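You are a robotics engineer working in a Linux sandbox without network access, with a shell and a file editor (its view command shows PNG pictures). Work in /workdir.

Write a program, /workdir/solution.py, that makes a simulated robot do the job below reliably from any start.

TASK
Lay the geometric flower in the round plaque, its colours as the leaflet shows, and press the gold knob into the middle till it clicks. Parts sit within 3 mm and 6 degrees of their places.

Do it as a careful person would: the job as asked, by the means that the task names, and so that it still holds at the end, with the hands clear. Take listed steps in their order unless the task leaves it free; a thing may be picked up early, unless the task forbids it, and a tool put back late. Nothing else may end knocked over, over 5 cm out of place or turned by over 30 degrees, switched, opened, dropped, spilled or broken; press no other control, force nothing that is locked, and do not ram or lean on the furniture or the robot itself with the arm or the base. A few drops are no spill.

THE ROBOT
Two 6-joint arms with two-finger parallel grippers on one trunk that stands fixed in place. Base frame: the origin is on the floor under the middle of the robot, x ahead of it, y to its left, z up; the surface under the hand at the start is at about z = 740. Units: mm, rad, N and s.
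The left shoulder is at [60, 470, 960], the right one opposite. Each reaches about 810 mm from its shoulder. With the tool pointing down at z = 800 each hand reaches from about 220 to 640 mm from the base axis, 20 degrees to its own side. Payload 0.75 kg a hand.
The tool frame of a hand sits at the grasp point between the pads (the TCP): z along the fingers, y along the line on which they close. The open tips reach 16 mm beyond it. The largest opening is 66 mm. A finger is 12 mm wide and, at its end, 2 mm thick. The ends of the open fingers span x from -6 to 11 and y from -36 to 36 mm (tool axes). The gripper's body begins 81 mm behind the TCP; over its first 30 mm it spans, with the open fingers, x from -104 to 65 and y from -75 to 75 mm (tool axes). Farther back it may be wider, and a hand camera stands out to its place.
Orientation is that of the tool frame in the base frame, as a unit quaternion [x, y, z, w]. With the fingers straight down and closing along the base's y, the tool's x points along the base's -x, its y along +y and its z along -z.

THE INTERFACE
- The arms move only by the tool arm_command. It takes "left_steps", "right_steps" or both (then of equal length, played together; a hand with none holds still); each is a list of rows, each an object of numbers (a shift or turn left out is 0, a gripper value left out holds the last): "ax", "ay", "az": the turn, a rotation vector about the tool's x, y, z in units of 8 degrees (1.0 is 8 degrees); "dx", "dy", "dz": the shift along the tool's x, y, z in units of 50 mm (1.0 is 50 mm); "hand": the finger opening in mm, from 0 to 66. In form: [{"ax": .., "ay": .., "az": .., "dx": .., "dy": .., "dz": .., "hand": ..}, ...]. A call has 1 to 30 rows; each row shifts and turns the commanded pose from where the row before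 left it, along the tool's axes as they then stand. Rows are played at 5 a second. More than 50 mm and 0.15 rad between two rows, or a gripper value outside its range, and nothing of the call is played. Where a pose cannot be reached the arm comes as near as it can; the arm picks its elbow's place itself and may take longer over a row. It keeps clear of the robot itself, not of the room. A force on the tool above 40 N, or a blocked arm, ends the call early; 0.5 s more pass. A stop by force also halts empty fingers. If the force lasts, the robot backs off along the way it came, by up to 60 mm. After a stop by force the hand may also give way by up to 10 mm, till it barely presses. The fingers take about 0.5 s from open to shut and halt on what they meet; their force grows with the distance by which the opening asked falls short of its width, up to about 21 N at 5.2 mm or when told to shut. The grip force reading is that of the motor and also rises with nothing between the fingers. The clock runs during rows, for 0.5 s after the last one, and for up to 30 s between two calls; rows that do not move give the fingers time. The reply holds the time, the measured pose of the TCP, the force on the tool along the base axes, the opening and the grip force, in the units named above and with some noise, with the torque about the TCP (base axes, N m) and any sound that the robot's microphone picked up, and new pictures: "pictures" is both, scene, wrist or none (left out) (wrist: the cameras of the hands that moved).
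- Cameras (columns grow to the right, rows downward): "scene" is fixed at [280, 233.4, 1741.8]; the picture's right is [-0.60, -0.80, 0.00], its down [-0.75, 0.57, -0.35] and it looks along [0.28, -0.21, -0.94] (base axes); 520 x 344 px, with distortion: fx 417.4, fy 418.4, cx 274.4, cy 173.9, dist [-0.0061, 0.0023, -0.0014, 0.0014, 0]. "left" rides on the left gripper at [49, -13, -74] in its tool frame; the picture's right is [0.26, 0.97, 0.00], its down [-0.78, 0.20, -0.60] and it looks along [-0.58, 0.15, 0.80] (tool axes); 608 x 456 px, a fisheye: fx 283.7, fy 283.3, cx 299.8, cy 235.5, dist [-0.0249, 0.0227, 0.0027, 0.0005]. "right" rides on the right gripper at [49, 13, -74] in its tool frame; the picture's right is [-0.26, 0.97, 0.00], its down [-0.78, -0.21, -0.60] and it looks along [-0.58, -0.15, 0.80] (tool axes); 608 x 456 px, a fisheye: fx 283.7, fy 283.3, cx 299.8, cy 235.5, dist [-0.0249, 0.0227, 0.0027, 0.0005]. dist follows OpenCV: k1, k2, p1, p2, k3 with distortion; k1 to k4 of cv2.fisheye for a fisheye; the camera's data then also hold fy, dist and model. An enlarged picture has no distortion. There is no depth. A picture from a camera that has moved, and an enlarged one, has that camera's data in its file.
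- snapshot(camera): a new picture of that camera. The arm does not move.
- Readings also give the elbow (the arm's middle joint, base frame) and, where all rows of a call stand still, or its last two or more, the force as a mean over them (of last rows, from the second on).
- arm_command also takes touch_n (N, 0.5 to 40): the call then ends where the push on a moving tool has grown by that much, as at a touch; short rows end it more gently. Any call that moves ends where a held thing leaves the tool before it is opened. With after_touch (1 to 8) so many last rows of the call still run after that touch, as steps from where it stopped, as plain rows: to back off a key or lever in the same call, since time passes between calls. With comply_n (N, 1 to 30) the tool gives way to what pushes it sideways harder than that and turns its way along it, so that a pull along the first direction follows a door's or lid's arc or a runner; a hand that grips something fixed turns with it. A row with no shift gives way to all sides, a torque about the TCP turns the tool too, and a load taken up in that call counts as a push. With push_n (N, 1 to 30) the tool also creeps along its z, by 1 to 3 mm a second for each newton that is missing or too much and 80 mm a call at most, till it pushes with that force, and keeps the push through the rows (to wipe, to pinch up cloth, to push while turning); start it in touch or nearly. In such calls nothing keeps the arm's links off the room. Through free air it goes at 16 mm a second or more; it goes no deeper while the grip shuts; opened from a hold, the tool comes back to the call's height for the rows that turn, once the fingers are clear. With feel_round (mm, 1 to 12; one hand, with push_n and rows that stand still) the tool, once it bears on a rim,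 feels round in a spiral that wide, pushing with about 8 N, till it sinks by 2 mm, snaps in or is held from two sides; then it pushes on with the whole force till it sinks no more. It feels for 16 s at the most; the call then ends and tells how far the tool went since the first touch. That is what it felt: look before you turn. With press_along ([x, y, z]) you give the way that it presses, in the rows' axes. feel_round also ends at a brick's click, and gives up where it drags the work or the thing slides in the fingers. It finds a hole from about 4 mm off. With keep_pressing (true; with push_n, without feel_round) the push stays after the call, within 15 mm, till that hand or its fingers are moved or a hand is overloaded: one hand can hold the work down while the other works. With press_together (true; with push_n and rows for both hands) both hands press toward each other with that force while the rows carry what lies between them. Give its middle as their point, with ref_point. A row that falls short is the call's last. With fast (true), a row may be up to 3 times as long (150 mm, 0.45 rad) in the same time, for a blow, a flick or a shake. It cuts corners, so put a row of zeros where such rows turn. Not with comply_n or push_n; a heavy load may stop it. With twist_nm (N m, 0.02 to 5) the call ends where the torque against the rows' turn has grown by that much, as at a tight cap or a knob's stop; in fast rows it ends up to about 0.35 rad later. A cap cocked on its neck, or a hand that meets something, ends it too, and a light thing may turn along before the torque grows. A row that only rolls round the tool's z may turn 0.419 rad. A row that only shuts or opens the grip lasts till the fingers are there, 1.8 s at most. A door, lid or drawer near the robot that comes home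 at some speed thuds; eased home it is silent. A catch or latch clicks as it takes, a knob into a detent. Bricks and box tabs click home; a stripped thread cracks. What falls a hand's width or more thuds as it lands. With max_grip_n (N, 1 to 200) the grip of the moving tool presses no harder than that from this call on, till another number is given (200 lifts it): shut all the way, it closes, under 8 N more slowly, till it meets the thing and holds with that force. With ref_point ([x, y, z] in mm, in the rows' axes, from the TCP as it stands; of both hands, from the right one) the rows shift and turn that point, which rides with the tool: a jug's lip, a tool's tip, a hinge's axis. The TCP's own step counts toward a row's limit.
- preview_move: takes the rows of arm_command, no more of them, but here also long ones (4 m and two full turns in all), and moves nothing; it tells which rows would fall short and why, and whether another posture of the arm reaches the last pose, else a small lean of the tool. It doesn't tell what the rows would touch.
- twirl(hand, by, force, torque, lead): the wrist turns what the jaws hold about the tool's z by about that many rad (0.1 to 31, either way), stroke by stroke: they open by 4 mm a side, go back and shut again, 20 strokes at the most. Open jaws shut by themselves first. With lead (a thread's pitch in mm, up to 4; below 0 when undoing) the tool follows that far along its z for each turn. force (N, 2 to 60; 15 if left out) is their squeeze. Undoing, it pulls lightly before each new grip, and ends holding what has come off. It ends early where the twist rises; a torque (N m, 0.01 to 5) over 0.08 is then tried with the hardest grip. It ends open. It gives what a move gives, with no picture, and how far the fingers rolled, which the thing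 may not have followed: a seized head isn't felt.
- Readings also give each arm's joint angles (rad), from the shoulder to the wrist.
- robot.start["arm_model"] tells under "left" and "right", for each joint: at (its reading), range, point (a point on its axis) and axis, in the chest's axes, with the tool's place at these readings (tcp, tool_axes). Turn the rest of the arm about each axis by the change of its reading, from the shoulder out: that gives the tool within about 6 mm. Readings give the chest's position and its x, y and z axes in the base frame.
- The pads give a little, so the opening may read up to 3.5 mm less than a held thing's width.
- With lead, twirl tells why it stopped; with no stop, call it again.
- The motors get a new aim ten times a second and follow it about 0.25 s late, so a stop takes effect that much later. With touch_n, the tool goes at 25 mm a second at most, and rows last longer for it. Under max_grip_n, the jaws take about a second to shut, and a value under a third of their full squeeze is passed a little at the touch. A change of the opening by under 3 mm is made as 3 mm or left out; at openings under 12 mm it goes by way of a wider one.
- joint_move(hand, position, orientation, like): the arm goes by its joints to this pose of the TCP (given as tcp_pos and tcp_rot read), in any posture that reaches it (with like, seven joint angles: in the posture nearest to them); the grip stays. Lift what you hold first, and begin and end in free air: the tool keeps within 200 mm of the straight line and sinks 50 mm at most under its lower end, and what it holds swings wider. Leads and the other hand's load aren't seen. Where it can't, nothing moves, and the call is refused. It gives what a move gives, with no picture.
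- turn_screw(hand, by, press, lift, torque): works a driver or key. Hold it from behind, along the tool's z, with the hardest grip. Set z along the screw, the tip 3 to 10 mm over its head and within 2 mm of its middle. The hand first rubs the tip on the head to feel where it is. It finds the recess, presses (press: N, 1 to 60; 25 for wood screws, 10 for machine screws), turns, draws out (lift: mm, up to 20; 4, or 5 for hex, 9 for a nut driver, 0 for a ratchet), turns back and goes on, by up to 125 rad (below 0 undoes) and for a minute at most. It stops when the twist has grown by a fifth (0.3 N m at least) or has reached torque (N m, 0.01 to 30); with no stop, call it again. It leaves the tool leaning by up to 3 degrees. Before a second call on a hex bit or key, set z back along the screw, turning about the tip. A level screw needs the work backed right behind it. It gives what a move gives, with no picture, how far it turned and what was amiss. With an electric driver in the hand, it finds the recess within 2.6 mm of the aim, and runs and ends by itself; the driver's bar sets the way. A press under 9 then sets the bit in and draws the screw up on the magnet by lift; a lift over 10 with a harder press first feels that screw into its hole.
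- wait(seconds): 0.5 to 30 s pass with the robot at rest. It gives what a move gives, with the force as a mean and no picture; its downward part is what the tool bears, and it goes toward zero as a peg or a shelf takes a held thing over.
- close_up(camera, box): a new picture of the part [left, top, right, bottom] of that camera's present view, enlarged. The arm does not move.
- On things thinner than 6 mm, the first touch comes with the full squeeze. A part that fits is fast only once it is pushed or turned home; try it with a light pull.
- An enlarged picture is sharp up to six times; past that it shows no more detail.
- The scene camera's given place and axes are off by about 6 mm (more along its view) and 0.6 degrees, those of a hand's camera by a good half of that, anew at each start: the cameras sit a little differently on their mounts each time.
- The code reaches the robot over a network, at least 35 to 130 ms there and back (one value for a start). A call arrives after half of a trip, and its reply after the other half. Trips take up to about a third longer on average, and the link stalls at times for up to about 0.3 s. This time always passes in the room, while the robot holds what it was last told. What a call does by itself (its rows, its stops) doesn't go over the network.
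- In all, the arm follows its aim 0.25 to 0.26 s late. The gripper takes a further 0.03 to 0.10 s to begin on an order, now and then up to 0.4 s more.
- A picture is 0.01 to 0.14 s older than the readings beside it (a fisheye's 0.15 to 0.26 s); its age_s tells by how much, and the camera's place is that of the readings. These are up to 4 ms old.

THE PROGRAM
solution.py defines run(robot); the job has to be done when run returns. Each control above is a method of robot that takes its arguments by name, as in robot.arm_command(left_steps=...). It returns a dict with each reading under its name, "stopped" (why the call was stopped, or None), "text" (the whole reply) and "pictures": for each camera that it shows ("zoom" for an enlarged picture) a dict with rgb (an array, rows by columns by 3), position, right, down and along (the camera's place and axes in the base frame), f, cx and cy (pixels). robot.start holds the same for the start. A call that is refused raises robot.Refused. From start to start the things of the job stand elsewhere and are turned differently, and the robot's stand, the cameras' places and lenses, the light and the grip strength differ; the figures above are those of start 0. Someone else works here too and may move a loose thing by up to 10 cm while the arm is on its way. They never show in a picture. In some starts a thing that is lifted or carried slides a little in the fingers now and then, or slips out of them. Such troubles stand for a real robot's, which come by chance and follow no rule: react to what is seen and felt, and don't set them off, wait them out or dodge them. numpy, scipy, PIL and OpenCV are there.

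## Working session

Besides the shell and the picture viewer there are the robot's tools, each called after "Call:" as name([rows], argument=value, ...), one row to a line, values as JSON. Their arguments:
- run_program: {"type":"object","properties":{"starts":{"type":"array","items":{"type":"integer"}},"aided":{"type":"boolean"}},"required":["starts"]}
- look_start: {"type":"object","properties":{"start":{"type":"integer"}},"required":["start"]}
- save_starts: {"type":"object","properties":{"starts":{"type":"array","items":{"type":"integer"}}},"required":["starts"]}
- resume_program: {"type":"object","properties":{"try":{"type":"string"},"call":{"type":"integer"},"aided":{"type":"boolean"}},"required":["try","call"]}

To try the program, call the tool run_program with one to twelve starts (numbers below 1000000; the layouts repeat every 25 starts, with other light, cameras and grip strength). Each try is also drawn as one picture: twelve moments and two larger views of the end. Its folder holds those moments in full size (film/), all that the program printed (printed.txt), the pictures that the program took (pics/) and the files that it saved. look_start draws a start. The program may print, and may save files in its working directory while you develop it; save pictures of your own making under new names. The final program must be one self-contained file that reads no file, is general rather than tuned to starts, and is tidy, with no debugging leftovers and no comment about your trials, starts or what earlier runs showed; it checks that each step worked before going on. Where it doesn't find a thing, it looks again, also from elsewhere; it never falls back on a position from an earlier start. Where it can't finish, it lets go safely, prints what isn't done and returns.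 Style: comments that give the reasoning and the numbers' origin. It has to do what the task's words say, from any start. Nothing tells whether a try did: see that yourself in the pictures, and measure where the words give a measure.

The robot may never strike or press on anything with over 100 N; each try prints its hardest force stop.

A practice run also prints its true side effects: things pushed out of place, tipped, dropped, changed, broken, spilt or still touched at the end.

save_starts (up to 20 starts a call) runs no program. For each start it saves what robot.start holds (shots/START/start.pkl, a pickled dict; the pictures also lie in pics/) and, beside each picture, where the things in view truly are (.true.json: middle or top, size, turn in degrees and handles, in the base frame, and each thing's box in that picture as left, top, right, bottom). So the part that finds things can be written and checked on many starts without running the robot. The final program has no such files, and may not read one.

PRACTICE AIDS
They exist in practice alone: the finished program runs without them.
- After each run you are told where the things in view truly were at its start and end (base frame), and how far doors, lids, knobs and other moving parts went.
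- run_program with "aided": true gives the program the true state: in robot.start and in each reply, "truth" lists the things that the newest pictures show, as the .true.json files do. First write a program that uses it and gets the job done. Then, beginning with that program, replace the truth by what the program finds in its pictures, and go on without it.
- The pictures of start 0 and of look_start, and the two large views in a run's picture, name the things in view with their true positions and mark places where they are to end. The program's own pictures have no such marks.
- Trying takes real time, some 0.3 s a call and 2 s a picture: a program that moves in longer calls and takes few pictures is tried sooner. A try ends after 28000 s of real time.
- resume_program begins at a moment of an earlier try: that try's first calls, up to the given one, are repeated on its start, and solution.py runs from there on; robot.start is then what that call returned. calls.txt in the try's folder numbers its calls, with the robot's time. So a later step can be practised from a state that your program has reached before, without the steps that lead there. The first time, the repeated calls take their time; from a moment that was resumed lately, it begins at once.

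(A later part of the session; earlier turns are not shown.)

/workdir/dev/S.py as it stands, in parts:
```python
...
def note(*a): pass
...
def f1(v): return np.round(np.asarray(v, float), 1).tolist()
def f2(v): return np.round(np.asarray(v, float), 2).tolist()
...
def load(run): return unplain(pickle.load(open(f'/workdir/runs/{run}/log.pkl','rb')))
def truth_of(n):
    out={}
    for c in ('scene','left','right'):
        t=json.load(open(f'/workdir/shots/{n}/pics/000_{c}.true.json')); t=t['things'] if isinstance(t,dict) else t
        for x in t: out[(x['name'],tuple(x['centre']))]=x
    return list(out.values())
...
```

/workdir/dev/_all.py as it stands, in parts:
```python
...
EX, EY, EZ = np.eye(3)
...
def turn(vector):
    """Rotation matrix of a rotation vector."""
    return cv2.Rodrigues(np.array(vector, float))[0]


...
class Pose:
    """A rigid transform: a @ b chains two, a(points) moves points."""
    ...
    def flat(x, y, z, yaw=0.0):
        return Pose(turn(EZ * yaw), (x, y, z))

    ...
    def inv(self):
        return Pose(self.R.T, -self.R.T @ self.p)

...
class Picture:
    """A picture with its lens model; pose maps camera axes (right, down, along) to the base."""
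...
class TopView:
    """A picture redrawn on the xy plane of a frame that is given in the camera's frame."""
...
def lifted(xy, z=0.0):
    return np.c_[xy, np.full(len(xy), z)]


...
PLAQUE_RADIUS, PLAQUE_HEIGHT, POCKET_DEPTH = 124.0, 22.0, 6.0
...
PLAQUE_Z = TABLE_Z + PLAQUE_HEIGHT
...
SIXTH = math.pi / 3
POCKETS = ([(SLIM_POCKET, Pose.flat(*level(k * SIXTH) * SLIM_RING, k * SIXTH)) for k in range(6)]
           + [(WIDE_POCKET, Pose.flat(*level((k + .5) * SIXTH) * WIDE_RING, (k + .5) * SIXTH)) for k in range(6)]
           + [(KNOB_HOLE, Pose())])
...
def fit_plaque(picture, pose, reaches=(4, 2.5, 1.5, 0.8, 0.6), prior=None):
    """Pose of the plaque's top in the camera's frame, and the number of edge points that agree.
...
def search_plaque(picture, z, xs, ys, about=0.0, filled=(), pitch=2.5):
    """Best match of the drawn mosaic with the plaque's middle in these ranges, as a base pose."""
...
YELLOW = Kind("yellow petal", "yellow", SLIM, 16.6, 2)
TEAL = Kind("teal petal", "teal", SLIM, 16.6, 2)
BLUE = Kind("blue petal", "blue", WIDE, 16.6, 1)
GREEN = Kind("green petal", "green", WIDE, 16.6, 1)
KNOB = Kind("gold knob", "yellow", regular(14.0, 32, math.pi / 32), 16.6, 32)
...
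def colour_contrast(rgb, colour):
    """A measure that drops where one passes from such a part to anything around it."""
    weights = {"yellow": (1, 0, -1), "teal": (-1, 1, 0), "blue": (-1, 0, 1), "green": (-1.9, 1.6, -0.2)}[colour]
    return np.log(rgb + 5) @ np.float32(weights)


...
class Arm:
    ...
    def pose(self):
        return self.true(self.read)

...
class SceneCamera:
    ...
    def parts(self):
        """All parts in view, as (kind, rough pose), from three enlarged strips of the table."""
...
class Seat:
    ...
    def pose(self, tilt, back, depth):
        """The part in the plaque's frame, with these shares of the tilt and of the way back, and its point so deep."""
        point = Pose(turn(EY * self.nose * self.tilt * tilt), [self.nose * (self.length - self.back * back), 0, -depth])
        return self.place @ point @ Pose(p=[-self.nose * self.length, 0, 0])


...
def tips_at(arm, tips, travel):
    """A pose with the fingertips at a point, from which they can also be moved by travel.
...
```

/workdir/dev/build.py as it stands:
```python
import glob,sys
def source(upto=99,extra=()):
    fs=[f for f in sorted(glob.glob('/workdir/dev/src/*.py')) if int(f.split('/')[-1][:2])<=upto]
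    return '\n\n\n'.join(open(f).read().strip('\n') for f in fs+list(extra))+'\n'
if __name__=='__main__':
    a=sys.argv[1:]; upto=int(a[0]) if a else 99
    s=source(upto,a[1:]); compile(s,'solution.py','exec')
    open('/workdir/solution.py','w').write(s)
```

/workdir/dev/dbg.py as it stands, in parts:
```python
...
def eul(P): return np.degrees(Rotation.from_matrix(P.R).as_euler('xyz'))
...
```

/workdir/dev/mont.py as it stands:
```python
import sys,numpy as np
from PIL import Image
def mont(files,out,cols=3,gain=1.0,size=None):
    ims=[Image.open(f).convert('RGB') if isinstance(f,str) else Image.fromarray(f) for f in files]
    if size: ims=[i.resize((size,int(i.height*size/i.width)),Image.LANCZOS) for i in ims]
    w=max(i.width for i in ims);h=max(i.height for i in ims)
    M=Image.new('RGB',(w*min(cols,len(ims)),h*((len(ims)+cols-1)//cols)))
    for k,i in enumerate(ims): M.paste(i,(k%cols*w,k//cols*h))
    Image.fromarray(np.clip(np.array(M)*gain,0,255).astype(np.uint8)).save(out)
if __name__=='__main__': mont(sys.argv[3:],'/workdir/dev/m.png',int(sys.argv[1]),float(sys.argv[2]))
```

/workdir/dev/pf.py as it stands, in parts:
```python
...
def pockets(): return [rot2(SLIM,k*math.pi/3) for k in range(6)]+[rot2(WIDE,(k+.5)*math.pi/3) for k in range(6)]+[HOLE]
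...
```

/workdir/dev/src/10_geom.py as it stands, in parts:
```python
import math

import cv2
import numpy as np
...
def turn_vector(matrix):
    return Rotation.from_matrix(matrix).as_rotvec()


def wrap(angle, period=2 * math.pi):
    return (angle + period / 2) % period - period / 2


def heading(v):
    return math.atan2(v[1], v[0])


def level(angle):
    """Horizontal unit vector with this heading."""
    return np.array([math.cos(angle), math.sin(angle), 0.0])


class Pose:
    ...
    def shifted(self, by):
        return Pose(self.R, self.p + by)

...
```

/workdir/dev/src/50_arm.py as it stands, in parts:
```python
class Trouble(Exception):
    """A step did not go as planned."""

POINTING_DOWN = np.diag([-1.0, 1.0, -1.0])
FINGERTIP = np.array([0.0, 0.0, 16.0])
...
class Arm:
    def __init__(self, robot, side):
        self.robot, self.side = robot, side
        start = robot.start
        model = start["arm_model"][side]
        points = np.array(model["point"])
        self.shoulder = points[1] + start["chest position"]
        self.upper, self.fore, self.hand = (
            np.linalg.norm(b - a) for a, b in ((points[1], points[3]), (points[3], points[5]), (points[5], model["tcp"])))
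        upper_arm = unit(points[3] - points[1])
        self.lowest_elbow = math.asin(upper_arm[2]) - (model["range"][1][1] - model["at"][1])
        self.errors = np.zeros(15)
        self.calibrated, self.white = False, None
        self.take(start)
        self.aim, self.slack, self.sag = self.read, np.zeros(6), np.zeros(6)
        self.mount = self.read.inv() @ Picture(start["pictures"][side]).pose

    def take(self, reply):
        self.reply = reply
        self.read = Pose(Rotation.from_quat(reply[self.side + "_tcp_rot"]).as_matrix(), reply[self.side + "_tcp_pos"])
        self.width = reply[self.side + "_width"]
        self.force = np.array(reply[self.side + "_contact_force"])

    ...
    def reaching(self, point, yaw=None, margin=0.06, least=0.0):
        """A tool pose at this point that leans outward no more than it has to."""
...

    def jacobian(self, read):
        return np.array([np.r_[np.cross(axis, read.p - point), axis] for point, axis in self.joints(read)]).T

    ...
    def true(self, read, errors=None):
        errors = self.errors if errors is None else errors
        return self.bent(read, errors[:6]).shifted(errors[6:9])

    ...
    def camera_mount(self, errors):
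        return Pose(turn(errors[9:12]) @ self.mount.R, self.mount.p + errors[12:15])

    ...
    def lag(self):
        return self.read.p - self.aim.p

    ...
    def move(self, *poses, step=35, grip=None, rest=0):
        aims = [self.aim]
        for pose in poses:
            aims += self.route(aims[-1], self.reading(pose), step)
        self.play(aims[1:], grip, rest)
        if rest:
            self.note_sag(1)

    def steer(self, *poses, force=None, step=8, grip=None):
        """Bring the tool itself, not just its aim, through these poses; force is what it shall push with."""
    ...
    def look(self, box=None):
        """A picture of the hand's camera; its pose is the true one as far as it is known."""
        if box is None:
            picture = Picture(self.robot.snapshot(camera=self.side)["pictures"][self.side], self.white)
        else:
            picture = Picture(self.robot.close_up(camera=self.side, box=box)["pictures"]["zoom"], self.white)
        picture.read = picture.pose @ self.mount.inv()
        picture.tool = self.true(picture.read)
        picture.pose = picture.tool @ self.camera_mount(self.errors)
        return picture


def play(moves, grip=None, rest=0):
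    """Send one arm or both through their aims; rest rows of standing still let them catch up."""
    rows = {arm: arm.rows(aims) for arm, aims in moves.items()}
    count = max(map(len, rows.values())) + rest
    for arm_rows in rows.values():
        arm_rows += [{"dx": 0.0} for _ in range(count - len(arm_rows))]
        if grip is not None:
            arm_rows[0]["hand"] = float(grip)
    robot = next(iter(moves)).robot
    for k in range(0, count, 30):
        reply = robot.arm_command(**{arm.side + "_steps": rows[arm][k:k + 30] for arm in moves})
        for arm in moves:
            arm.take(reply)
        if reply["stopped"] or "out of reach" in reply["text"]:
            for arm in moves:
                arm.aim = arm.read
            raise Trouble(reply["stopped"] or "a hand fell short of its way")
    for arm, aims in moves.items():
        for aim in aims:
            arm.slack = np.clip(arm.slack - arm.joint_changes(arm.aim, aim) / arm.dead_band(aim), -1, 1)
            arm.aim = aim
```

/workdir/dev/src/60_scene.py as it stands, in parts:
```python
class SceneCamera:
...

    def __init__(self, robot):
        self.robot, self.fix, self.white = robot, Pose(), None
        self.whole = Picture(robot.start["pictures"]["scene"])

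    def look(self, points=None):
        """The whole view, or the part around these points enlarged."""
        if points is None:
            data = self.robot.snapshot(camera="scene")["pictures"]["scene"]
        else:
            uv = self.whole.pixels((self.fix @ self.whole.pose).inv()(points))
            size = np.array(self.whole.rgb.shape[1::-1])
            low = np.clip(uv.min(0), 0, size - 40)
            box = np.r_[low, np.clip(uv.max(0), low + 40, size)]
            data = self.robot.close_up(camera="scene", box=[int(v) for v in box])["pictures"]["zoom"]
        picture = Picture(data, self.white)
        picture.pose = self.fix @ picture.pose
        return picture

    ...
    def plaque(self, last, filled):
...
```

```bash
cd /workdir/dev; cat x3.py | head -60; ls ../runs/010_start1 ../runs/010_start1/pics | tr '\n' ' '; python3 - <<'E'
from S import *
for n in (1,2,3,5,7,8,9,12,15,16):
    L=load(f'010_start{n}')
    print(n,[(e['tag'],[k for k in e if k not in('tag','n')]) for e in L if e['tag']=='leaflet'])
t=truth_of(3)
for x in t: print({k:v for k,v in x.items() if k!='box'})
E
```

```text
def sight(job, arm, kind, held, tag=None):
    pic = arm.look(); plaque = see_plaque(pic, job.plaque, (0, 25))
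    z = arm.look(CLOSE_VIEW); h, share = measure_held(z, kind, held)
    if tag: keep(tag, pic=pic, zoom=z, held=h, plaque=plaque, name=kind.name)
    return plaque, h, share
def rel(pocket, part):
    r = pocket.inv() @ part
    return str(f2(r.p)) + str(f1(np.degrees(turn_vector(r.R))))
def trial(job, arm, kind, held, index, mode, off):
    place = POCKETS[index][1]; opts = []
    for flip in (0, math.pi)[:kind.turns]:
        pk = job.plaque @ place @ Pose.flat(0, 0, 0, flip)
        nose = -1 if kind.turns == 1 or pk.R[:, 0] @ (arm.shoulder - pk.p) < 0 else 1
        tilt = 0 if mode == 'flat' else TILT
        hover = Pose(turn(EY * tilt * nose), [-2.5 * nose * (tilt > 0) + off[0], off[1], 4.5 if tilt else 2.5])
        if arm.reaches(pk @ held.inv(), 0.05) and arm.reaches(pk @ hover @ held.inv(), 0.05): opts.append((abs(arm.roll(pk @ held.inv())), flip, nose, hover))
    if not opts: return held
    _, flip, nose, hover = min(opts, key=lambda o: o[0]); place = place @ Pose.flat(0, 0, 0, flip)
    t0 = job.robot.t
    job.travel(arm, job.plaque @ place @ hover @ held.inv())
    arm.move((job.plaque @ place @ hover @ held.inv()).shifted(EZ * 4), step=15, rest=3)
    o = ''
    for k in range(4):
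        plaque, held, share = sight(job, arm, kind, held)
        job.plaque = flattened(plaque); pk = plaque @ place
        e = (pk @ hover).inv() @ arm.pose @ held; er = np.degrees(turn_vector(e.R))
        o += f' {f1(e.p)}{f1(er)}'
        if np.linalg.norm(e.p[:2]) < 0.6 and abs(e.p[2]) < 1.2 and abs(er[2]) < 0.5: break
        if k < 3: arm.come_down(pk @ hover @ held.inv())
    print(kind.name[:4], index, mode, off, 'servo', o)
    now = pk.inv() @ arm.pose @ held
    aimf = lambda P: arm.aim_for(pk @ P @ held.inv())
    if mode == 'flat':
        ways = [Pose(p=[off[0], off[1], z]) for z in (0, -2, -5, -8, -10)]
        arm.play([aimf(P) for P in ways], rest=3)
    else:
        R = hover.R; x, y = hover.p[:2]
        ways = [Pose(R, [x, y, 2]), Pose(R, [x, y, -1]), Pose(R, [x, y, -1]), Pose(R, [x + 2.5 * nose, y, -1]), Pose(R, [x + 5 * nose, y, -1]), Pose(R, [x + 5 * nose, y, -1])]
        last = [Pose(turn(EY * TILT * nose * s), [x + (5 if s > 0 else 2.5) * nose, y, z]) for s, z in ((.7, -3), (.4, -5), (.1, -7), (0, -9), (0, -10))]
        A, B = [aimf(P) for P in ways], [aimf(P) for P in last]
        arm.play(A, rest=2); print('      mid', rel(pk, arm.pose @ held), f1(arm.force))
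        arm.play(B, rest=3)
    before = rel(pk, arm.pose @ held); F = arm.force
    plaque, h2, share = sight(job, arm, kind, held, 'in')
    r = (plaque @ place).inv() @ arm.pose @ h2
    print('   ->', 'OK ' if r.p[2] < -4.5 else 'BAD', before, 'seen', rel(plaque @ place, arm.pose @ h2), round(share, 2), 'F', f1(F), 'moved', f1(plaque.p - (pk @ place.inv()).p), 't', round(job.robot.t - t0))
    job.lift(arm)
    return h2
def run(robot):
    robot = Spy(robot); job = Job(robot); rng = np.random.default_rng(1)
    try:
        job.survey(); goal = job.working_place(); print('plaque', f1(job.plaque.p), 'goal', goal, len(job.loose))
        job.draw_plaque(goal); job.survey(); print('plaque', f1(job.plaque.p), math.degrees(job.plaque.yaw), robot.t)
        for arm, kind, idx in ((job.left, TEAL, range(6)), (job.right, BLUE, range(6, 12))):
            job.use(arm)
            if not arm.calibrated: calibrate(arm, job.plaque)
            pose = min((p for k, p in job.loose if k is kind), key=lambda p: np.linalg.norm(p.p - arm.shoulder))
            job.travel(arm, arm.reaching(pose.p + EZ * 65), 66); arm.play([], rest=3)
            pose = job.find(arm, kind, pose)
            flip = 0 if abs(wrap(pose.yaw - arm.bearing(pose.p))) < 1.6 else math.pi
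../runs/010_start1: calls.txt film film.png log.pkl pics printed.txt solution.py  ../runs/010_start1/pics: 000_left.json 000_left.png 000_right.json 000_right.png 000_scene.json 000_scene.png 004_scene.json 004_scene.png 005_zoom.json 005_zoom.png 006_zoom.json 006_zoom.png 007_zoom.json 007_zoom.png 008_zoom.json 008_zoom.png 1 []
2 []
3 []
5 []
7 []
8 []
9 []
12 []
15 []
16 []
{'name': 'round plaque', 'centre': [558.0, -5.0, 751.0], 'size': [248.0, 248.0, 22.0], 'yaw': -90.0, 'tilt': 0, 'foot_top_z': [740.0, 762.0]}
{'name': 'yellow petal', 'centre': [463.0, 347.0, 754.0], 'size': [56.0, 25.0, 17.0], 'yaw': -38.0, 'tilt': 0, 'foot_top_z': [746.0, 763.0]}
{'name': 'teal petal', 'centre': [478.0, 255.0, 754.0], 'size': [56.0, 25.0, 17.0], 'yaw': -5.0, 'tilt': 0, 'foot_top_z': [746.0, 763.0]}
{'name': 'yellow petal', 'centre': [533.0, 342.0, 754.0], 'size': [56.0, 25.0, 17.0], 'yaw': 108.0, 'tilt': 0, 'foot_top_z': [746.0, 763.0]}
{'name': 'teal petal', 'centre': [488.0, 165.0, 754.0], 'size': [56.0, 25.0, 17.0], 'yaw': 14.0, 'tilt': 0, 'foot_top_z': [746.0, 763.0]}
{'name': 'yellow petal', 'centre': [583.0, 173.0, 754.0], 'size': [56.0, 25.0, 17.0], 'yaw': -88.0, 'tilt': 0, 'foot_top_z': [746.0, 763.0]}
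{'name': 'teal petal', 'centre': [586.0, 295.0, 754.0], 'size': [56.0, 25.0, 17.0], 'yaw': -105.0, 'tilt': 0, 'foot_top_z': [746.0, 763.0]}
{'name': 'blue petal', 'centre': [669.0, -324.0, 753.0], 'size': [56.0, 36.0, 17.0], 'yaw': 149.0, 'tilt': 13, 'foot_top_z': [738.0, 769.0]}
{'name': 'green petal', 'centre': [433.0, -377.0, 752.0], 'size': [56.0, 36.0, 17.0], 'yaw': 98.0, 'tilt': 19, 'foot_top_z': [735.0, 770.0]}
{'name': 'blue petal', 'centre': [621.0, -190.0, 754.0], 'size': [56.0, 36.0, 17.0], 'yaw': -158.0, 'tilt': 0, 'foot_top_z': [746.0, 763.0]}
{'name': 'green petal', 'centre': [496.0, -265.0, 754.0], 'size': [56.0, 36.0, 17.0], 'yaw': 18.0, 'tilt': 0, 'foot_top_z': [746.0, 763.0]}
{'name': 'blue petal', 'centre': [582.0, -378.0, 752.0], 'size': [56.0, 36.0, 17.0], 'yaw': 68.0, 'tilt': 9, 'foot_top_z': [739.0, 766.0]}
{'name': 'green petal', 'centre': [494.0, -172.0, 754.0], 'size': [56.0, 36.0, 17.0], 'yaw': 22.0, 'tilt': 0, 'foot_top_z': [746.0, 763.0]}
{'name': 'gold knob', 'centre': [644.0, 362.0, 755.0], 'size': [28.0, 28.0, 21.0], 'yaw': -53.0, 'tilt': 23, 'foot_top_z': [737.0, 772.0]}
{'name': 'wide petal board', 'centre': [548.0, -265.0, 743.0], 'size': [200.0, 230.0, 6.0], 'yaw': -90.0, 'tilt': 0, 'foot_top_z': [740.0, 746.0]}
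{'name': 'slim petal board', 'centre': [548.0, 255.0, 743.0], 'size': [200.0, 230.0, 6.0], 'yaw': -90.0, 'tilt': 0, 'foot_top_z': [740.0, 746.0]}
```

```bash
cd /workdir/dev; python3 - <<'E'
from S import *
L=load('010_start1'); print([(e['tag'],list(e)) for e in L])
import os
for f in sorted(glob.glob('../runs/010_start1/pics/*.png')): print(f, Image.open(f).size)
E
grep -n -A25 "^def run" ../runs/010_start1/solution.py; python3 mont.py 2 1.3 ../runs/010_start1/pics/008_zoom.png ../runs/010_start3/pics/008_zoom.png ../runs/010_start8/pics/008_zoom.png ../runs/010_start15/pics/008_zoom.png
```

```text
[('s', ['tag', 'plain', 'guess', 'plaque', 'left', 'right', 'leaflet'])]
../runs/010_start1/pics/000_left.png (608, 456)
../runs/010_start1/pics/000_right.png (608, 456)
../runs/010_start1/pics/000_scene.png (520, 344)
../runs/010_start1/pics/004_scene.png (520, 344)
../runs/010_start1/pics/005_zoom.png (520, 347)
../runs/010_start1/pics/006_zoom.png (520, 347)
../runs/010_start1/pics/007_zoom.png (520, 347)
../runs/010_start1/pics/008_zoom.png (520, 347)
551:def run(robot):
552-    robot = Spy(robot); arms = {s: Arm(robot, s) for s in ('left', 'right')}
553-    eye = np.array(robot.start['pictures']['scene']['position'])
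554-    for a in arms.values():
555-        P = park_poses(a, eye)[0]
556-        a.move(Pose(a.read.R, [*a.read.p[:2], max(a.read.p[2], 1040)]), P.shifted(EZ * 10), rest=2)
557-    plain = Picture(robot.snapshot(camera='scene')['pictures']['scene'])
558-    P = search_plaque(plain, PLAQUE_Z, np.array([400, 680]), np.array([-200, 250]))
559-    c = P.p
560-    box = lambda x0, x1, y0, y1, z0, z1: np.array([[x, c[1] + y, z] for x in (x0, x1) for y in (y0, y1) for z in (z0, z1)], float)
561-    keep('s', plain=plain, guess=P, plaque=zoom(robot, plain, box(c[0] - 130, c[0] + 130, -130, 130, 760, 760)),
562-         left=zoom(robot, plain, box(370, 720, 120, 420, 750, 750)), right=zoom(robot, plain, box(370, 720, -420, -120, 750, 750)),
563-         leaflet=zoom(robot, plain, np.array([[x, c[1] + y, z] for x, z in ((715, 740), (900, 1010)) for y in (-230, 230)], float)))
564-    dump()
```

View /workdir/dev/m.png

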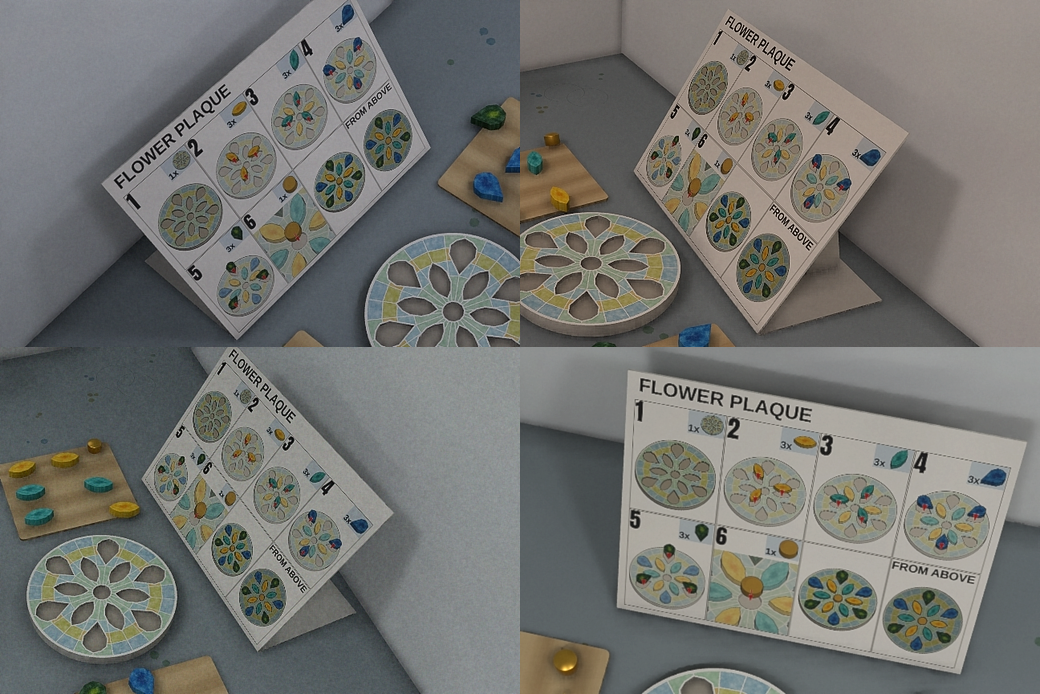

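Call:
look_start(start=8)

```text
time_s: 0.0
left_tcp_pos: [261.5, 644.1, 1068.8]
left_tcp_rot: [-0.001, 1.0, -0.005, -0.008]
left_contact_force: [-0.4, 0.3, 0.2]
left_wrist_torque: [0.0, 0.01, 0.03]
left_width: 66.1
left_grip_force: 0.1
left_joint angles: [-0.712, -0.293, 0.0, 1.85, -0.002, 1.606, -0.71]
left_elbow: [37.0, 450.9, 1264.0]
right_tcp_pos: [330.0, -123.9, 989.4]
right_tcp_rot: [-0.002, 1.0, -0.006, -0.004]
right_contact_force: [0.0, 0.4, -0.5]
right_wrist_torque: [-0.01, 0.01, 0.0]
right_width: 66.1
right_grip_force: 0.1
right_joint angles: [0.909, 0.297, 0.0, 1.408, 0.0, 1.45, 0.904]
right_elbow: [149.1, -356.1, 1229.0]
chest position: [-0.1, 0.1, 959.9]
chest axes: [[1.0, 0.0, 0.0], [0.0, 1.0, 0.0], [0.0, 0.0, 1.0]]
pictures: runs/018_start8/pics/000_scene.png, runs/018_start8/pics/000_right.png, runs/018_start8/pics/000_left.png
```

View /workdir/runs/018_start8/pics/000_scene.png

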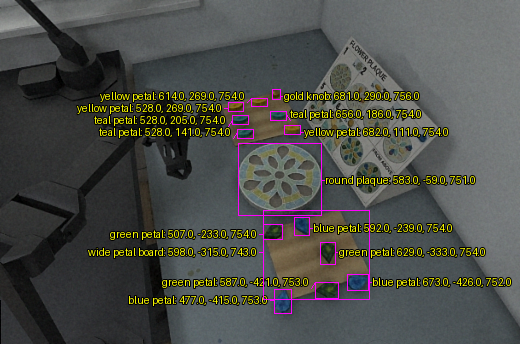

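```bash
cd /workdir/dev; ls ../runs/018_start8/pics; python3 - <<'E'
from S import *
for n in range(20):
    t=truth_of(n); print(n,[(x['name'],x['centre'],x['yaw']) for x in t if 'plaque' in x['name'] or 'leaf' in x['name']], sorted({k for x in t for k in x}-{'name','centre','size','yaw','tilt','foot_top_z','box'}))
E
```

```text
000_left.json
000_left.png
000_right.json
000_right.png
000_scene.json
000_scene.png
0 [('round plaque', [558.0, -5.0, 751.0], -90.0)] []
1 [('round plaque', [508.0, -46.0, 751.0], -89.0)] []
2 [('round plaque', [523.0, 111.0, 751.0], -92.0)] []
3 [('round plaque', [558.0, -5.0, 751.0], -90.0)] []
4 [('round plaque', [488.0, -53.0, 751.0], 1.0)] []
5 [('round plaque', [558.0, -55.0, 751.0], -90.0)] []
6 [('round plaque', [558.0, -5.0, 751.0], -90.0)] []
7 [('round plaque', [558.0, -5.0, 751.0], -90.0)] []
8 [('round plaque', [583.0, -59.0, 751.0], 96.0)] []
9 [('round plaque', [558.0, 45.0, 751.0], -90.0)] []
10 [('round plaque', [558.0, 45.0, 751.0], -93.0)] []
11 [('round plaque', [561.0, -17.0, 751.0], -92.0)] []
12 [('round plaque', [558.0, 8.0, 751.0], -86.0)] []
13 [('round plaque', [516.0, -12.0, 751.0], -94.0)] []
14 [('round plaque', [547.0, 45.0, 751.0], -90.0)] []
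15 [('round plaque', [540.0, 0.0, 751.0], 175.0)] []
16 [('round plaque', [543.0, -48.0, 751.0], -88.0)] []
17 [('round plaque', [554.0, 42.0, 751.0], -84.0)] []
18 [('round plaque', [552.0, 43.0, 751.0], -90.0)] []
19 [('round plaque', [558.0, -5.0, 751.0], -90.0)] []
```

```bash
cd /workdir/dev; cat > src/62_leaflet.py <<'E'
LEAFLET_X, LEAFLET_Z, LEAFLET_LEAN = 808.0, 873.0, 0.56
PRINT_SCALE = 93 / 248


def leaflet_plane(y, yaw=0.0):
    """A frame on the page, with x up the page: the print lies in it as the plaque lies before the robot."""
    return Pose(turn(EZ * yaw) @ turn(EY * (LEAFLET_LEAN - math.pi / 2)), (LEAFLET_X, y, LEAFLET_Z))


def printed_flower(yaw, pitch):
    """How dark the finished flower is printed: white paper, pale mosaic, strong parts."""
    scale = PRINT_SCALE / pitch
    half = int(1.06 * PLAQUE_RADIUS * scale)
    image = np.zeros((2 * half + 1, 2 * half + 1), np.uint8)
    cv2.circle(image, (half, half), round(PLAQUE_RADIUS * scale), 80, -1, cv2.LINE_AA)
    for outline, place in POCKETS:
        corners = (Pose.flat(0, 0, 0, yaw) @ place)(lifted(outline))[:, :2] * scale + half
        cv2.fillConvexPoly(image, np.int32(16 * corners), 200, cv2.LINE_AA, 4)
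    return image.astype(np.float32)


def read_flower(picture, y, pitch=1.5):
    """The leaflet's finished flower as its turn and the kind of part in each pocket, or None."""
    best = (0,)
    for leaflet_yaw in np.arange(-5, 6) * 0.05:
        view = TopView(picture, picture.pose.inv() @ leaflet_plane(y, leaflet_yaw), (-190, 60), (-340, 340), pitch)
        dark = -np.log(view.rgb.min(2) + 8)
        for yaw in np.arange(12) * SIXTH / 12:
            drawn = printed_flower(yaw, pitch)
            _, score, _, corner = cv2.minMaxLoc(cv2.matchTemplate(dark, drawn, cv2.TM_CCOEFF_NORMED))
            if score > best[0]:
                best = score, view, yaw, np.add(corner, len(drawn) // 2)
    score, view, yaw, middle = best
    spots = Pose.flat(*middle, 0, yaw)([place.p * PRINT_SCALE / pitch for _, place in POCKETS[:12]])
    colours = np.array([cv2.getRectSubPix(view.rgb, (3, 3), (x, y)).mean((0, 1)) for x, y, _ in spots])
    kinds = []
    for ring, (first, second) in ((colours[:6], (YELLOW, TEAL)), (colours[6:], (BLUE, GREEN))):
        likeness = colour_contrast(ring, first.colour) - colour_contrast(ring, second.colour)
        ranked = np.sort(likeness)
        note('leaflet', f2(score), f1(math.degrees(yaw)), f1(view.place(*middle)), f2(likeness))
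        # There are three parts of each colour, so the ring has to fall into two clear threes.
        if score < 0.5 or ranked[3] - ranked[2] < max(0.4, 0.4 * np.ptp(ranked)):
            return None
        kinds += [first if value > ranked[2] else second for value in likeness]
    return yaw, kinds + [KNOB]
E
cat > l1.py <<'E'
from S import *
import S
S.note=lambda *a: print('  ',*a)
for n in (1,2,3,5,7,8,9,12,15,16):
    e=load(f'010_start{n}')[0]; t=time.time()
    r=read_flower(e['leaflet'],e['guess'].p[1]); print(n, r and ''.join(k.name[0] for k in r[1]), round(time.time()-t,1))
print('plain')
S.note=lambda *a: None
for n in range(20):
    s=pickle.load(open(f'../shots/{n}/start.pkl','rb')); p=Picture(s['pictures']['scene']); y=[x for x in truth_of(n) if 'plaque' in x['name']][0]['centre'][1]
    r=read_flower(p,y); print(n, r and (round(math.degrees(r[0])),''.join(k.name[0] for k in r[1])),end='; ')
E
python3 l1.py
```

```text
   leaflet 0.91 25.0 [-109.0, -145.0] [1.6, -1.63, 1.55, -1.43, 1.51, -1.53]
   leaflet 0.91 25.0 [-109.0, -145.0] [1.89, 1.28, 1.94, 1.26, 1.88, 1.18]
1 ytytytbgbgbgg 0.4
   leaflet 0.89 25.0 [-98.5, -149.5] [1.62, -1.5, 1.64, -1.42, 1.55, -1.48]
   leaflet 0.89 25.0 [-98.5, -149.5] [1.86, 1.21, 1.85, 1.28, 1.91, 1.16]
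2 ytytytbgbgbgg 0.4
   leaflet 0.88 35.0 [-80.5, -158.5] [1.85, -1.39, 1.97, -1.26, 1.9, -1.17]
   leaflet 0.88 35.0 [-80.5, -158.5] [1.89, 1.2, 1.87, 1.22, 1.91, 1.21]
3 ytytytbgbgbgg 0.4
   leaflet 0.9 30.0 [-124.0, -101.5] [2.01, -1.41, 1.91, -1.49, 1.99, -1.45]
   leaflet 0.9 30.0 [-124.0, -101.5] [1.9, 1.09, 1.85, 1.11, 1.88, 1.08]
5 ytytytbgbgbgg 0.4
   leaflet 0.89 25.0 [-100.0, -134.5] [1.83, -1.32, 1.72, -1.29, 1.77, -1.33]
   leaflet 0.89 25.0 [-100.0, -134.5] [2.1, 1.36, 2.08, 1.35, 2.08, 1.34]
7 ytytytbgbgbgg 0.3
   leaflet 0.84 35.0 [-28.0, -143.5] [1.38, -1.56, 1.51, -1.34, 1.58, -1.45]
   leaflet 0.84 35.0 [-28.0, -143.5] [1.85, 1.2, 1.77, 1.09, 1.86, 1.07]
8 ytytytbgbgbgg 0.4
   leaflet 0.84 20.0 [-130.0, -217.0] [1.65, -1.29, 1.69, -1.26, 1.68, -1.46]
   leaflet 0.84 20.0 [-130.0, -217.0] [1.87, 1.2, 1.85, 1.16, 1.89, 1.12]
9 ytytytbgbgbgg 0.4
   leaflet 0.84 30.0 [-76.0, -172.0] [2.34, -0.94, 2.33, -0.88, 2.45, -0.84]
   leaflet 0.84 30.0 [-76.0, -172.0] [2.06, 1.26, 2.07, 1.22, 2.05, 1.18]
12 ytytytbgbgbgg 0.3
   leaflet 0.9 25.0 [-100.0, -194.5] [1.74, -1.49, 1.74, -1.51, 1.62, -1.49]
   leaflet 0.9 25.0 [-100.0, -194.5] [1.95, 1.17, 1.94, 1.18, 1.94, 1.18]
15 ytytytbgbgbgg 0.3
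   leaflet 0.89 25.0 [-133.0, -179.5] [1.75, -1.57, 1.71, -1.53, 1.76, -1.68]
   leaflet 0.89 25.0 [-133.0, -179.5] [2.07, 1.37, 2.1, 1.31, 2.1, 1.3]
16 ytytytbgbgbgg 0.4
plain
0 (25, 'ytytytbgbgbgg'); 1 (25, 'ytytytbgbgbgg'); 2 (25, 'ytytytbgbgbgg'); 3 (30, 'ytytytbgbgbgg'); 4 (25, 'ytytytbgbgbgg'); 5 (25, 'ytytytbgbgbgg'); 6 (25, 'ytytytbgbgbgg'); 7 (25, 'ytytytbgbgbgg'); 8 (35, 'ytytytbgbgbgg'); 9 (30, 'ytytytbgbgbgg'); 10 (25, 'ytytytbgbgbgg'); 11 (30, 'ytytytbgbgbgg'); 12 (25, 'ytytytbgbgbgg'); 13 (30, 'ytytytbgbgbgg'); 14 (30, 'ytytytbgbgbgg'); 15 (25, 'ytytytbgbgbgg'); 16 (30, 'ytytytbgbgbgg'); 17 (30, 'ytytytbgbgbgg'); 18 (30, 'ytytytbgbgbgg'); 19 (25, 'ytytytbgbgbgg'); 
```

```bash
cd /workdir/dev; cp -r src src_old; python3 - <<'E'
import re
def sub(f, a, b, n=1):
    s=open('src/'+f).read(); assert s.count(a)>=1,(f,a); open('src/'+f,'w').write(s.replace(a,b))
sub('62_leaflet.py','max(0.4, 0.4 * np.ptp','max(0.3, 0.4 * np.ptp')
sub('50_arm.py','''POINTING_DOWN =''','''class Link:
    """The robot's controls, with an ear on every reply."""

    def __init__(self, robot):
        self.robot, self.start, self.clicks = robot, robot.start, 0

    def call(self, control, **arguments):
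        try:
            reply = getattr(self.robot, control)(**arguments)
        except self.robot.Refused as refusal:
            raise Trouble(f"the robot refused a call: {refusal}") from refusal
        self.clicks += len(re.findall(r"heard:.*(?:snap|click)", reply["text"]))
        return reply

    def picture(self, camera, box, white):
        if box is None:
            return Picture(self.call("snapshot", camera=camera)["pictures"][camera], white)
        return Picture(self.call("close_up", camera=camera, box=[int(v) for v in box])["pictures"]["zoom"], white)


POINTING_DOWN =''')
sub('10_geom.py','import math\n','import math\nimport re\n')
sub('50_arm.py','''    def __init__(self, robot, side):
        self.robot, self.side = robot, side
        start = robot.start
''','''    def __init__(self, link, side):
        self.link, self.side = link, side
        start = link.start
''')
sub('50_arm.py','''        self.calibrated, self.white = False, None
''','''        self.white, self.load = None, None
''')
sub('50_arm.py','''        self.reply = reply
''','')
sub('50_arm.py','''        if box is None:
            picture = Picture(self.robot.snapshot(camera=self.side)["pictures"][self.side], self.white)
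        else:
            picture = Picture(self.robot.close_up(camera=self.side, box=box)["pictures"]["zoom"], self.white)
''','''        picture = self.link.picture(self.side, box, self.white)
''')
sub('50_arm.py','''    robot = next(iter(moves)).robot
''','''    link = next(iter(moves)).link
''')
sub('50_arm.py','reply = robot.arm_command(**','reply = link.call("arm_command", **')
sub('60_scene.py','''    def __init__(self, robot):
        self.robot, self.fix, self.white = robot, Pose(), None
        self.whole = Picture(robot.start["pictures"]["scene"])
''','''    def __init__(self, link):
        self.link, self.fix, self.white = link, Pose(), None
        self.whole = Picture(link.start["pictures"]["scene"])
''')
sub('60_scene.py','''        if points is None:
            data = self.robot.snapshot(camera="scene")["pictures"]["scene"]
        else:
''','''        box = None
        if points is not None:
''')
sub('60_scene.py','''            data = self.robot.close_up(camera="scene", box=[int(v) for v in box])["pictures"]["zoom"]
        picture = Picture(data, self.white)
''','''        picture = self.link.picture("scene", box, self.white)
''')
E
cat > src/55_calib.py <<'E'
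def nearest_turn(pose, yaw):
    """The same plaque pose, turned by sixths so that its yaw is nearest to this one."""
    return pose @ Pose.flat(0, 0, 0, SIXTH * round(wrap(yaw - pose.yaw) / SIXTH))


def see_plaque(picture, expected, ranges, filled=()):
    """The plaque's pose in the base frame as this picture has it, or None."""
    to_camera = picture.pose.inv()
    for span in ranges:
        guess = expected
        if span:
            guess = search_plaque(picture, expected.p[2], *(expected.p[k] + np.array([-span, span]) for k in (0, 1)), expected.yaw, filled)
        pose, agree = fit_plaque(picture, to_camera @ guess, (5, 4, 4, 2.5, 1.5, 0.8, 0.6) if span else (3, 2, 1.2, 0.8, 0.6))
        found = picture.pose @ pose
        note('plaque', span, agree, f1(found.p - expected.p), f1(eul(expected.inv() @ found)))
        if agree >= 130 and found.tilt < 0.15 and abs(found.p[2] - expected.p[2]) < 25:
            return nearest_turn(found, expected.yaw)
    return None


def fit_errors(arm, views, plaque, touch=None):
    """Joint offsets, base shift and camera mount that make all views agree on one plaque pose."""
    spread = np.r_[[0.04] * 6, [6.0] * 3, 0.007, 0.007, 0.001, [3.0] * 3]

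    def misses(errors):
        mount, out = arm.camera_mount(errors), []
        for read, seen in views:
            camera = arm.true(read, errors) @ mount
            expected = plaque @ seen.inv()
            out += [(camera.p - expected.p) / 0.5, turn_vector(camera.R @ expected.R.T) / 0.002]
        if touch:
            out.append([(mount @ touch).inv()(FINGERTIP)[2] / 0.1])
        return np.concatenate(out + [errors / spread])

    fit = least_squares(misses, arm.errors, x_scale=spread, loss="soft_l1", f_scale=2)
    errors = fit.x
    note(arm.side, 'dq', f2(np.degrees(errors[:6])), 'shift', f1(errors[6:9]), 'cam', f2(np.degrees(errors[9:12])), f1(errors[12:]), 'res', f1(abs(fit.fun[:6 * len(views)].reshape(-1, 6)).max(0)))
    if abs(fit.fun[:6 * len(views)]).max() > 8:
        raise Trouble("the views of the plaque do not agree")
    return fit.x


def grout_white(picture, plaque):
    """What white looks like to this camera: the lightest pixels of the mosaic are its grout."""
    rgb = TopView(picture, picture.pose.inv() @ plaque, (-85, 85), (-85, 85), 0.7).rgb.reshape(-1, 3)
    return rgb[rgb.min(1) >= np.percentile(rgb.min(1), 94)].mean(0)


def flattened(plaque):
    return Pose.flat(*plaque.p[:2], PLAQUE_Z, plaque.yaw)


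def calibrate(arm, plaque):
    """Find where the hand and its camera truly are, from six views of the plaque and one touch on it."""
    def view(ranges):
        picture = arm.look()
        seen = see_plaque(picture, plaque, ranges)
        if seen is None:
            raise Trouble("the plaque is not where it was seen")
        if arm.white is None:
            arm.white = grout_white(picture, seen)
        return picture.read, picture.pose.inv() @ seen

    arm.errors = np.zeros(15)
    bearing = arm.bearing(plaque.p)
    out, side = level(bearing), level(bearing + math.pi / 2)
    middle = plaque.p - out * max(0, (plaque.p - arm.shoulder) @ out - 545)
    views = []
    for ahead, aside, height, roll, lean in ((-40, 0, 130, 0, 0), (0, 60, 90, -2, 0), (20, 0, 80, 0, 0.25),
                                             (0, -60, 90, 2, 0), (-70, 0, 70, 0.6, -0.1), (0, 0, 70, -0.6, 0)):
        point = middle + ahead * out + aside * side + height * EZ
        point[0] = max(point[0], 300)
        arm.move(arm.reaching(point, bearing + roll, 0.03, lean), grip=66, rest=3)
        views.append(view((30, 15)))
    arm.errors = fit_errors(arm, views, plaque)
    # The olive ring has flat tiles 30 mm wide between the pockets. The aim lies 10 mm under them:
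    # enough for a sure touch with fingertips that are known to about 6 mm, and about 10 N.
    spots = [p for p in (plaque(89 * level(k * SIXTH)) for k in range(6)) if p[0] > 300]
    spot = min(spots, key=lambda p: np.linalg.norm(p - arm.shoulder))
    top = arm.tips_at(spot, heading(plaque.p - spot), 0.1)
    arm.steer(top.shifted(EZ * 20), step=20, grip=20)
    arm.steer(top.shifted(-EZ * 4), force=-7 * EZ, step=4)
    note('pressed', f1(arm.pose.p - top.p), f1(arm.lag), f1(arm.force))
    if arm.lag[2] < 4:
        raise Trouble("the fingers did not touch the plaque")
    _, touch = view((0, 10))
    arm.move(top.shifted(EZ * 70), grip=66)
    arm.errors = fit_errors(arm, views, plaque, touch)
E
python3 - <<'E'
def sub(f, a, b, n=1):
    s=open('/workdir/dev/src/'+f).read(); assert s.count(a)>=1,(f,a); open('/workdir/dev/src/'+f,'w').write(s.replace(a,b))
sub('50_arm.py','''    def jacobian(self, read):''','''    def tips_at(self, point, yaw, margin):
        """The same, with the fingertips at the point."""
        pose = self.reaching(point + EZ * FINGERTIP[2], yaw, margin + 0.01)
        return pose.shifted(point - pose(FINGERTIP))

    def jacobian(self, read):''')
E
grep -h pressed ../runs/01[1-7]*/notes.txt | sed 's/.*shift/shift/' | cut -c1-200
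```

```text
shift [-1.8, 1.4, -2.4] cam [0.24, 0.08, -0.0] [0.0, 2.3, 0.3] res [0.6, 0.9, 0.9, 0.8, 0.7, 0.4] pressed 14.4 [156.4, 160.1, 154.9]
shift [-6.4, 5.6, -3.7] cam [-0.01, 0.2, 0.0] [0.2, -0.8, -6.1] res [1.0, 1.2, 1.0, 0.3, 0.8, 0.3] pressed 21.6 [154.6, 160.5, 149.7]
shift [-1.9, 1.5, -2.6] cam [0.24, 0.06, -0.0] [0.1, 2.3, 0.3] res [0.5, 0.7, 0.7, 0.6, 0.6, 0.3] pressed 14.4 [156.7, 160.5, 155.1]
shift [-6.8, 5.3, -3.6] cam [-0.01, 0.2, 0.0] [0.2, -0.8, -6.1] res [1.0, 1.1, 0.8, 0.5, 0.7, 0.3] pressed 22.0 [154.9, 160.9, 149.9]
```

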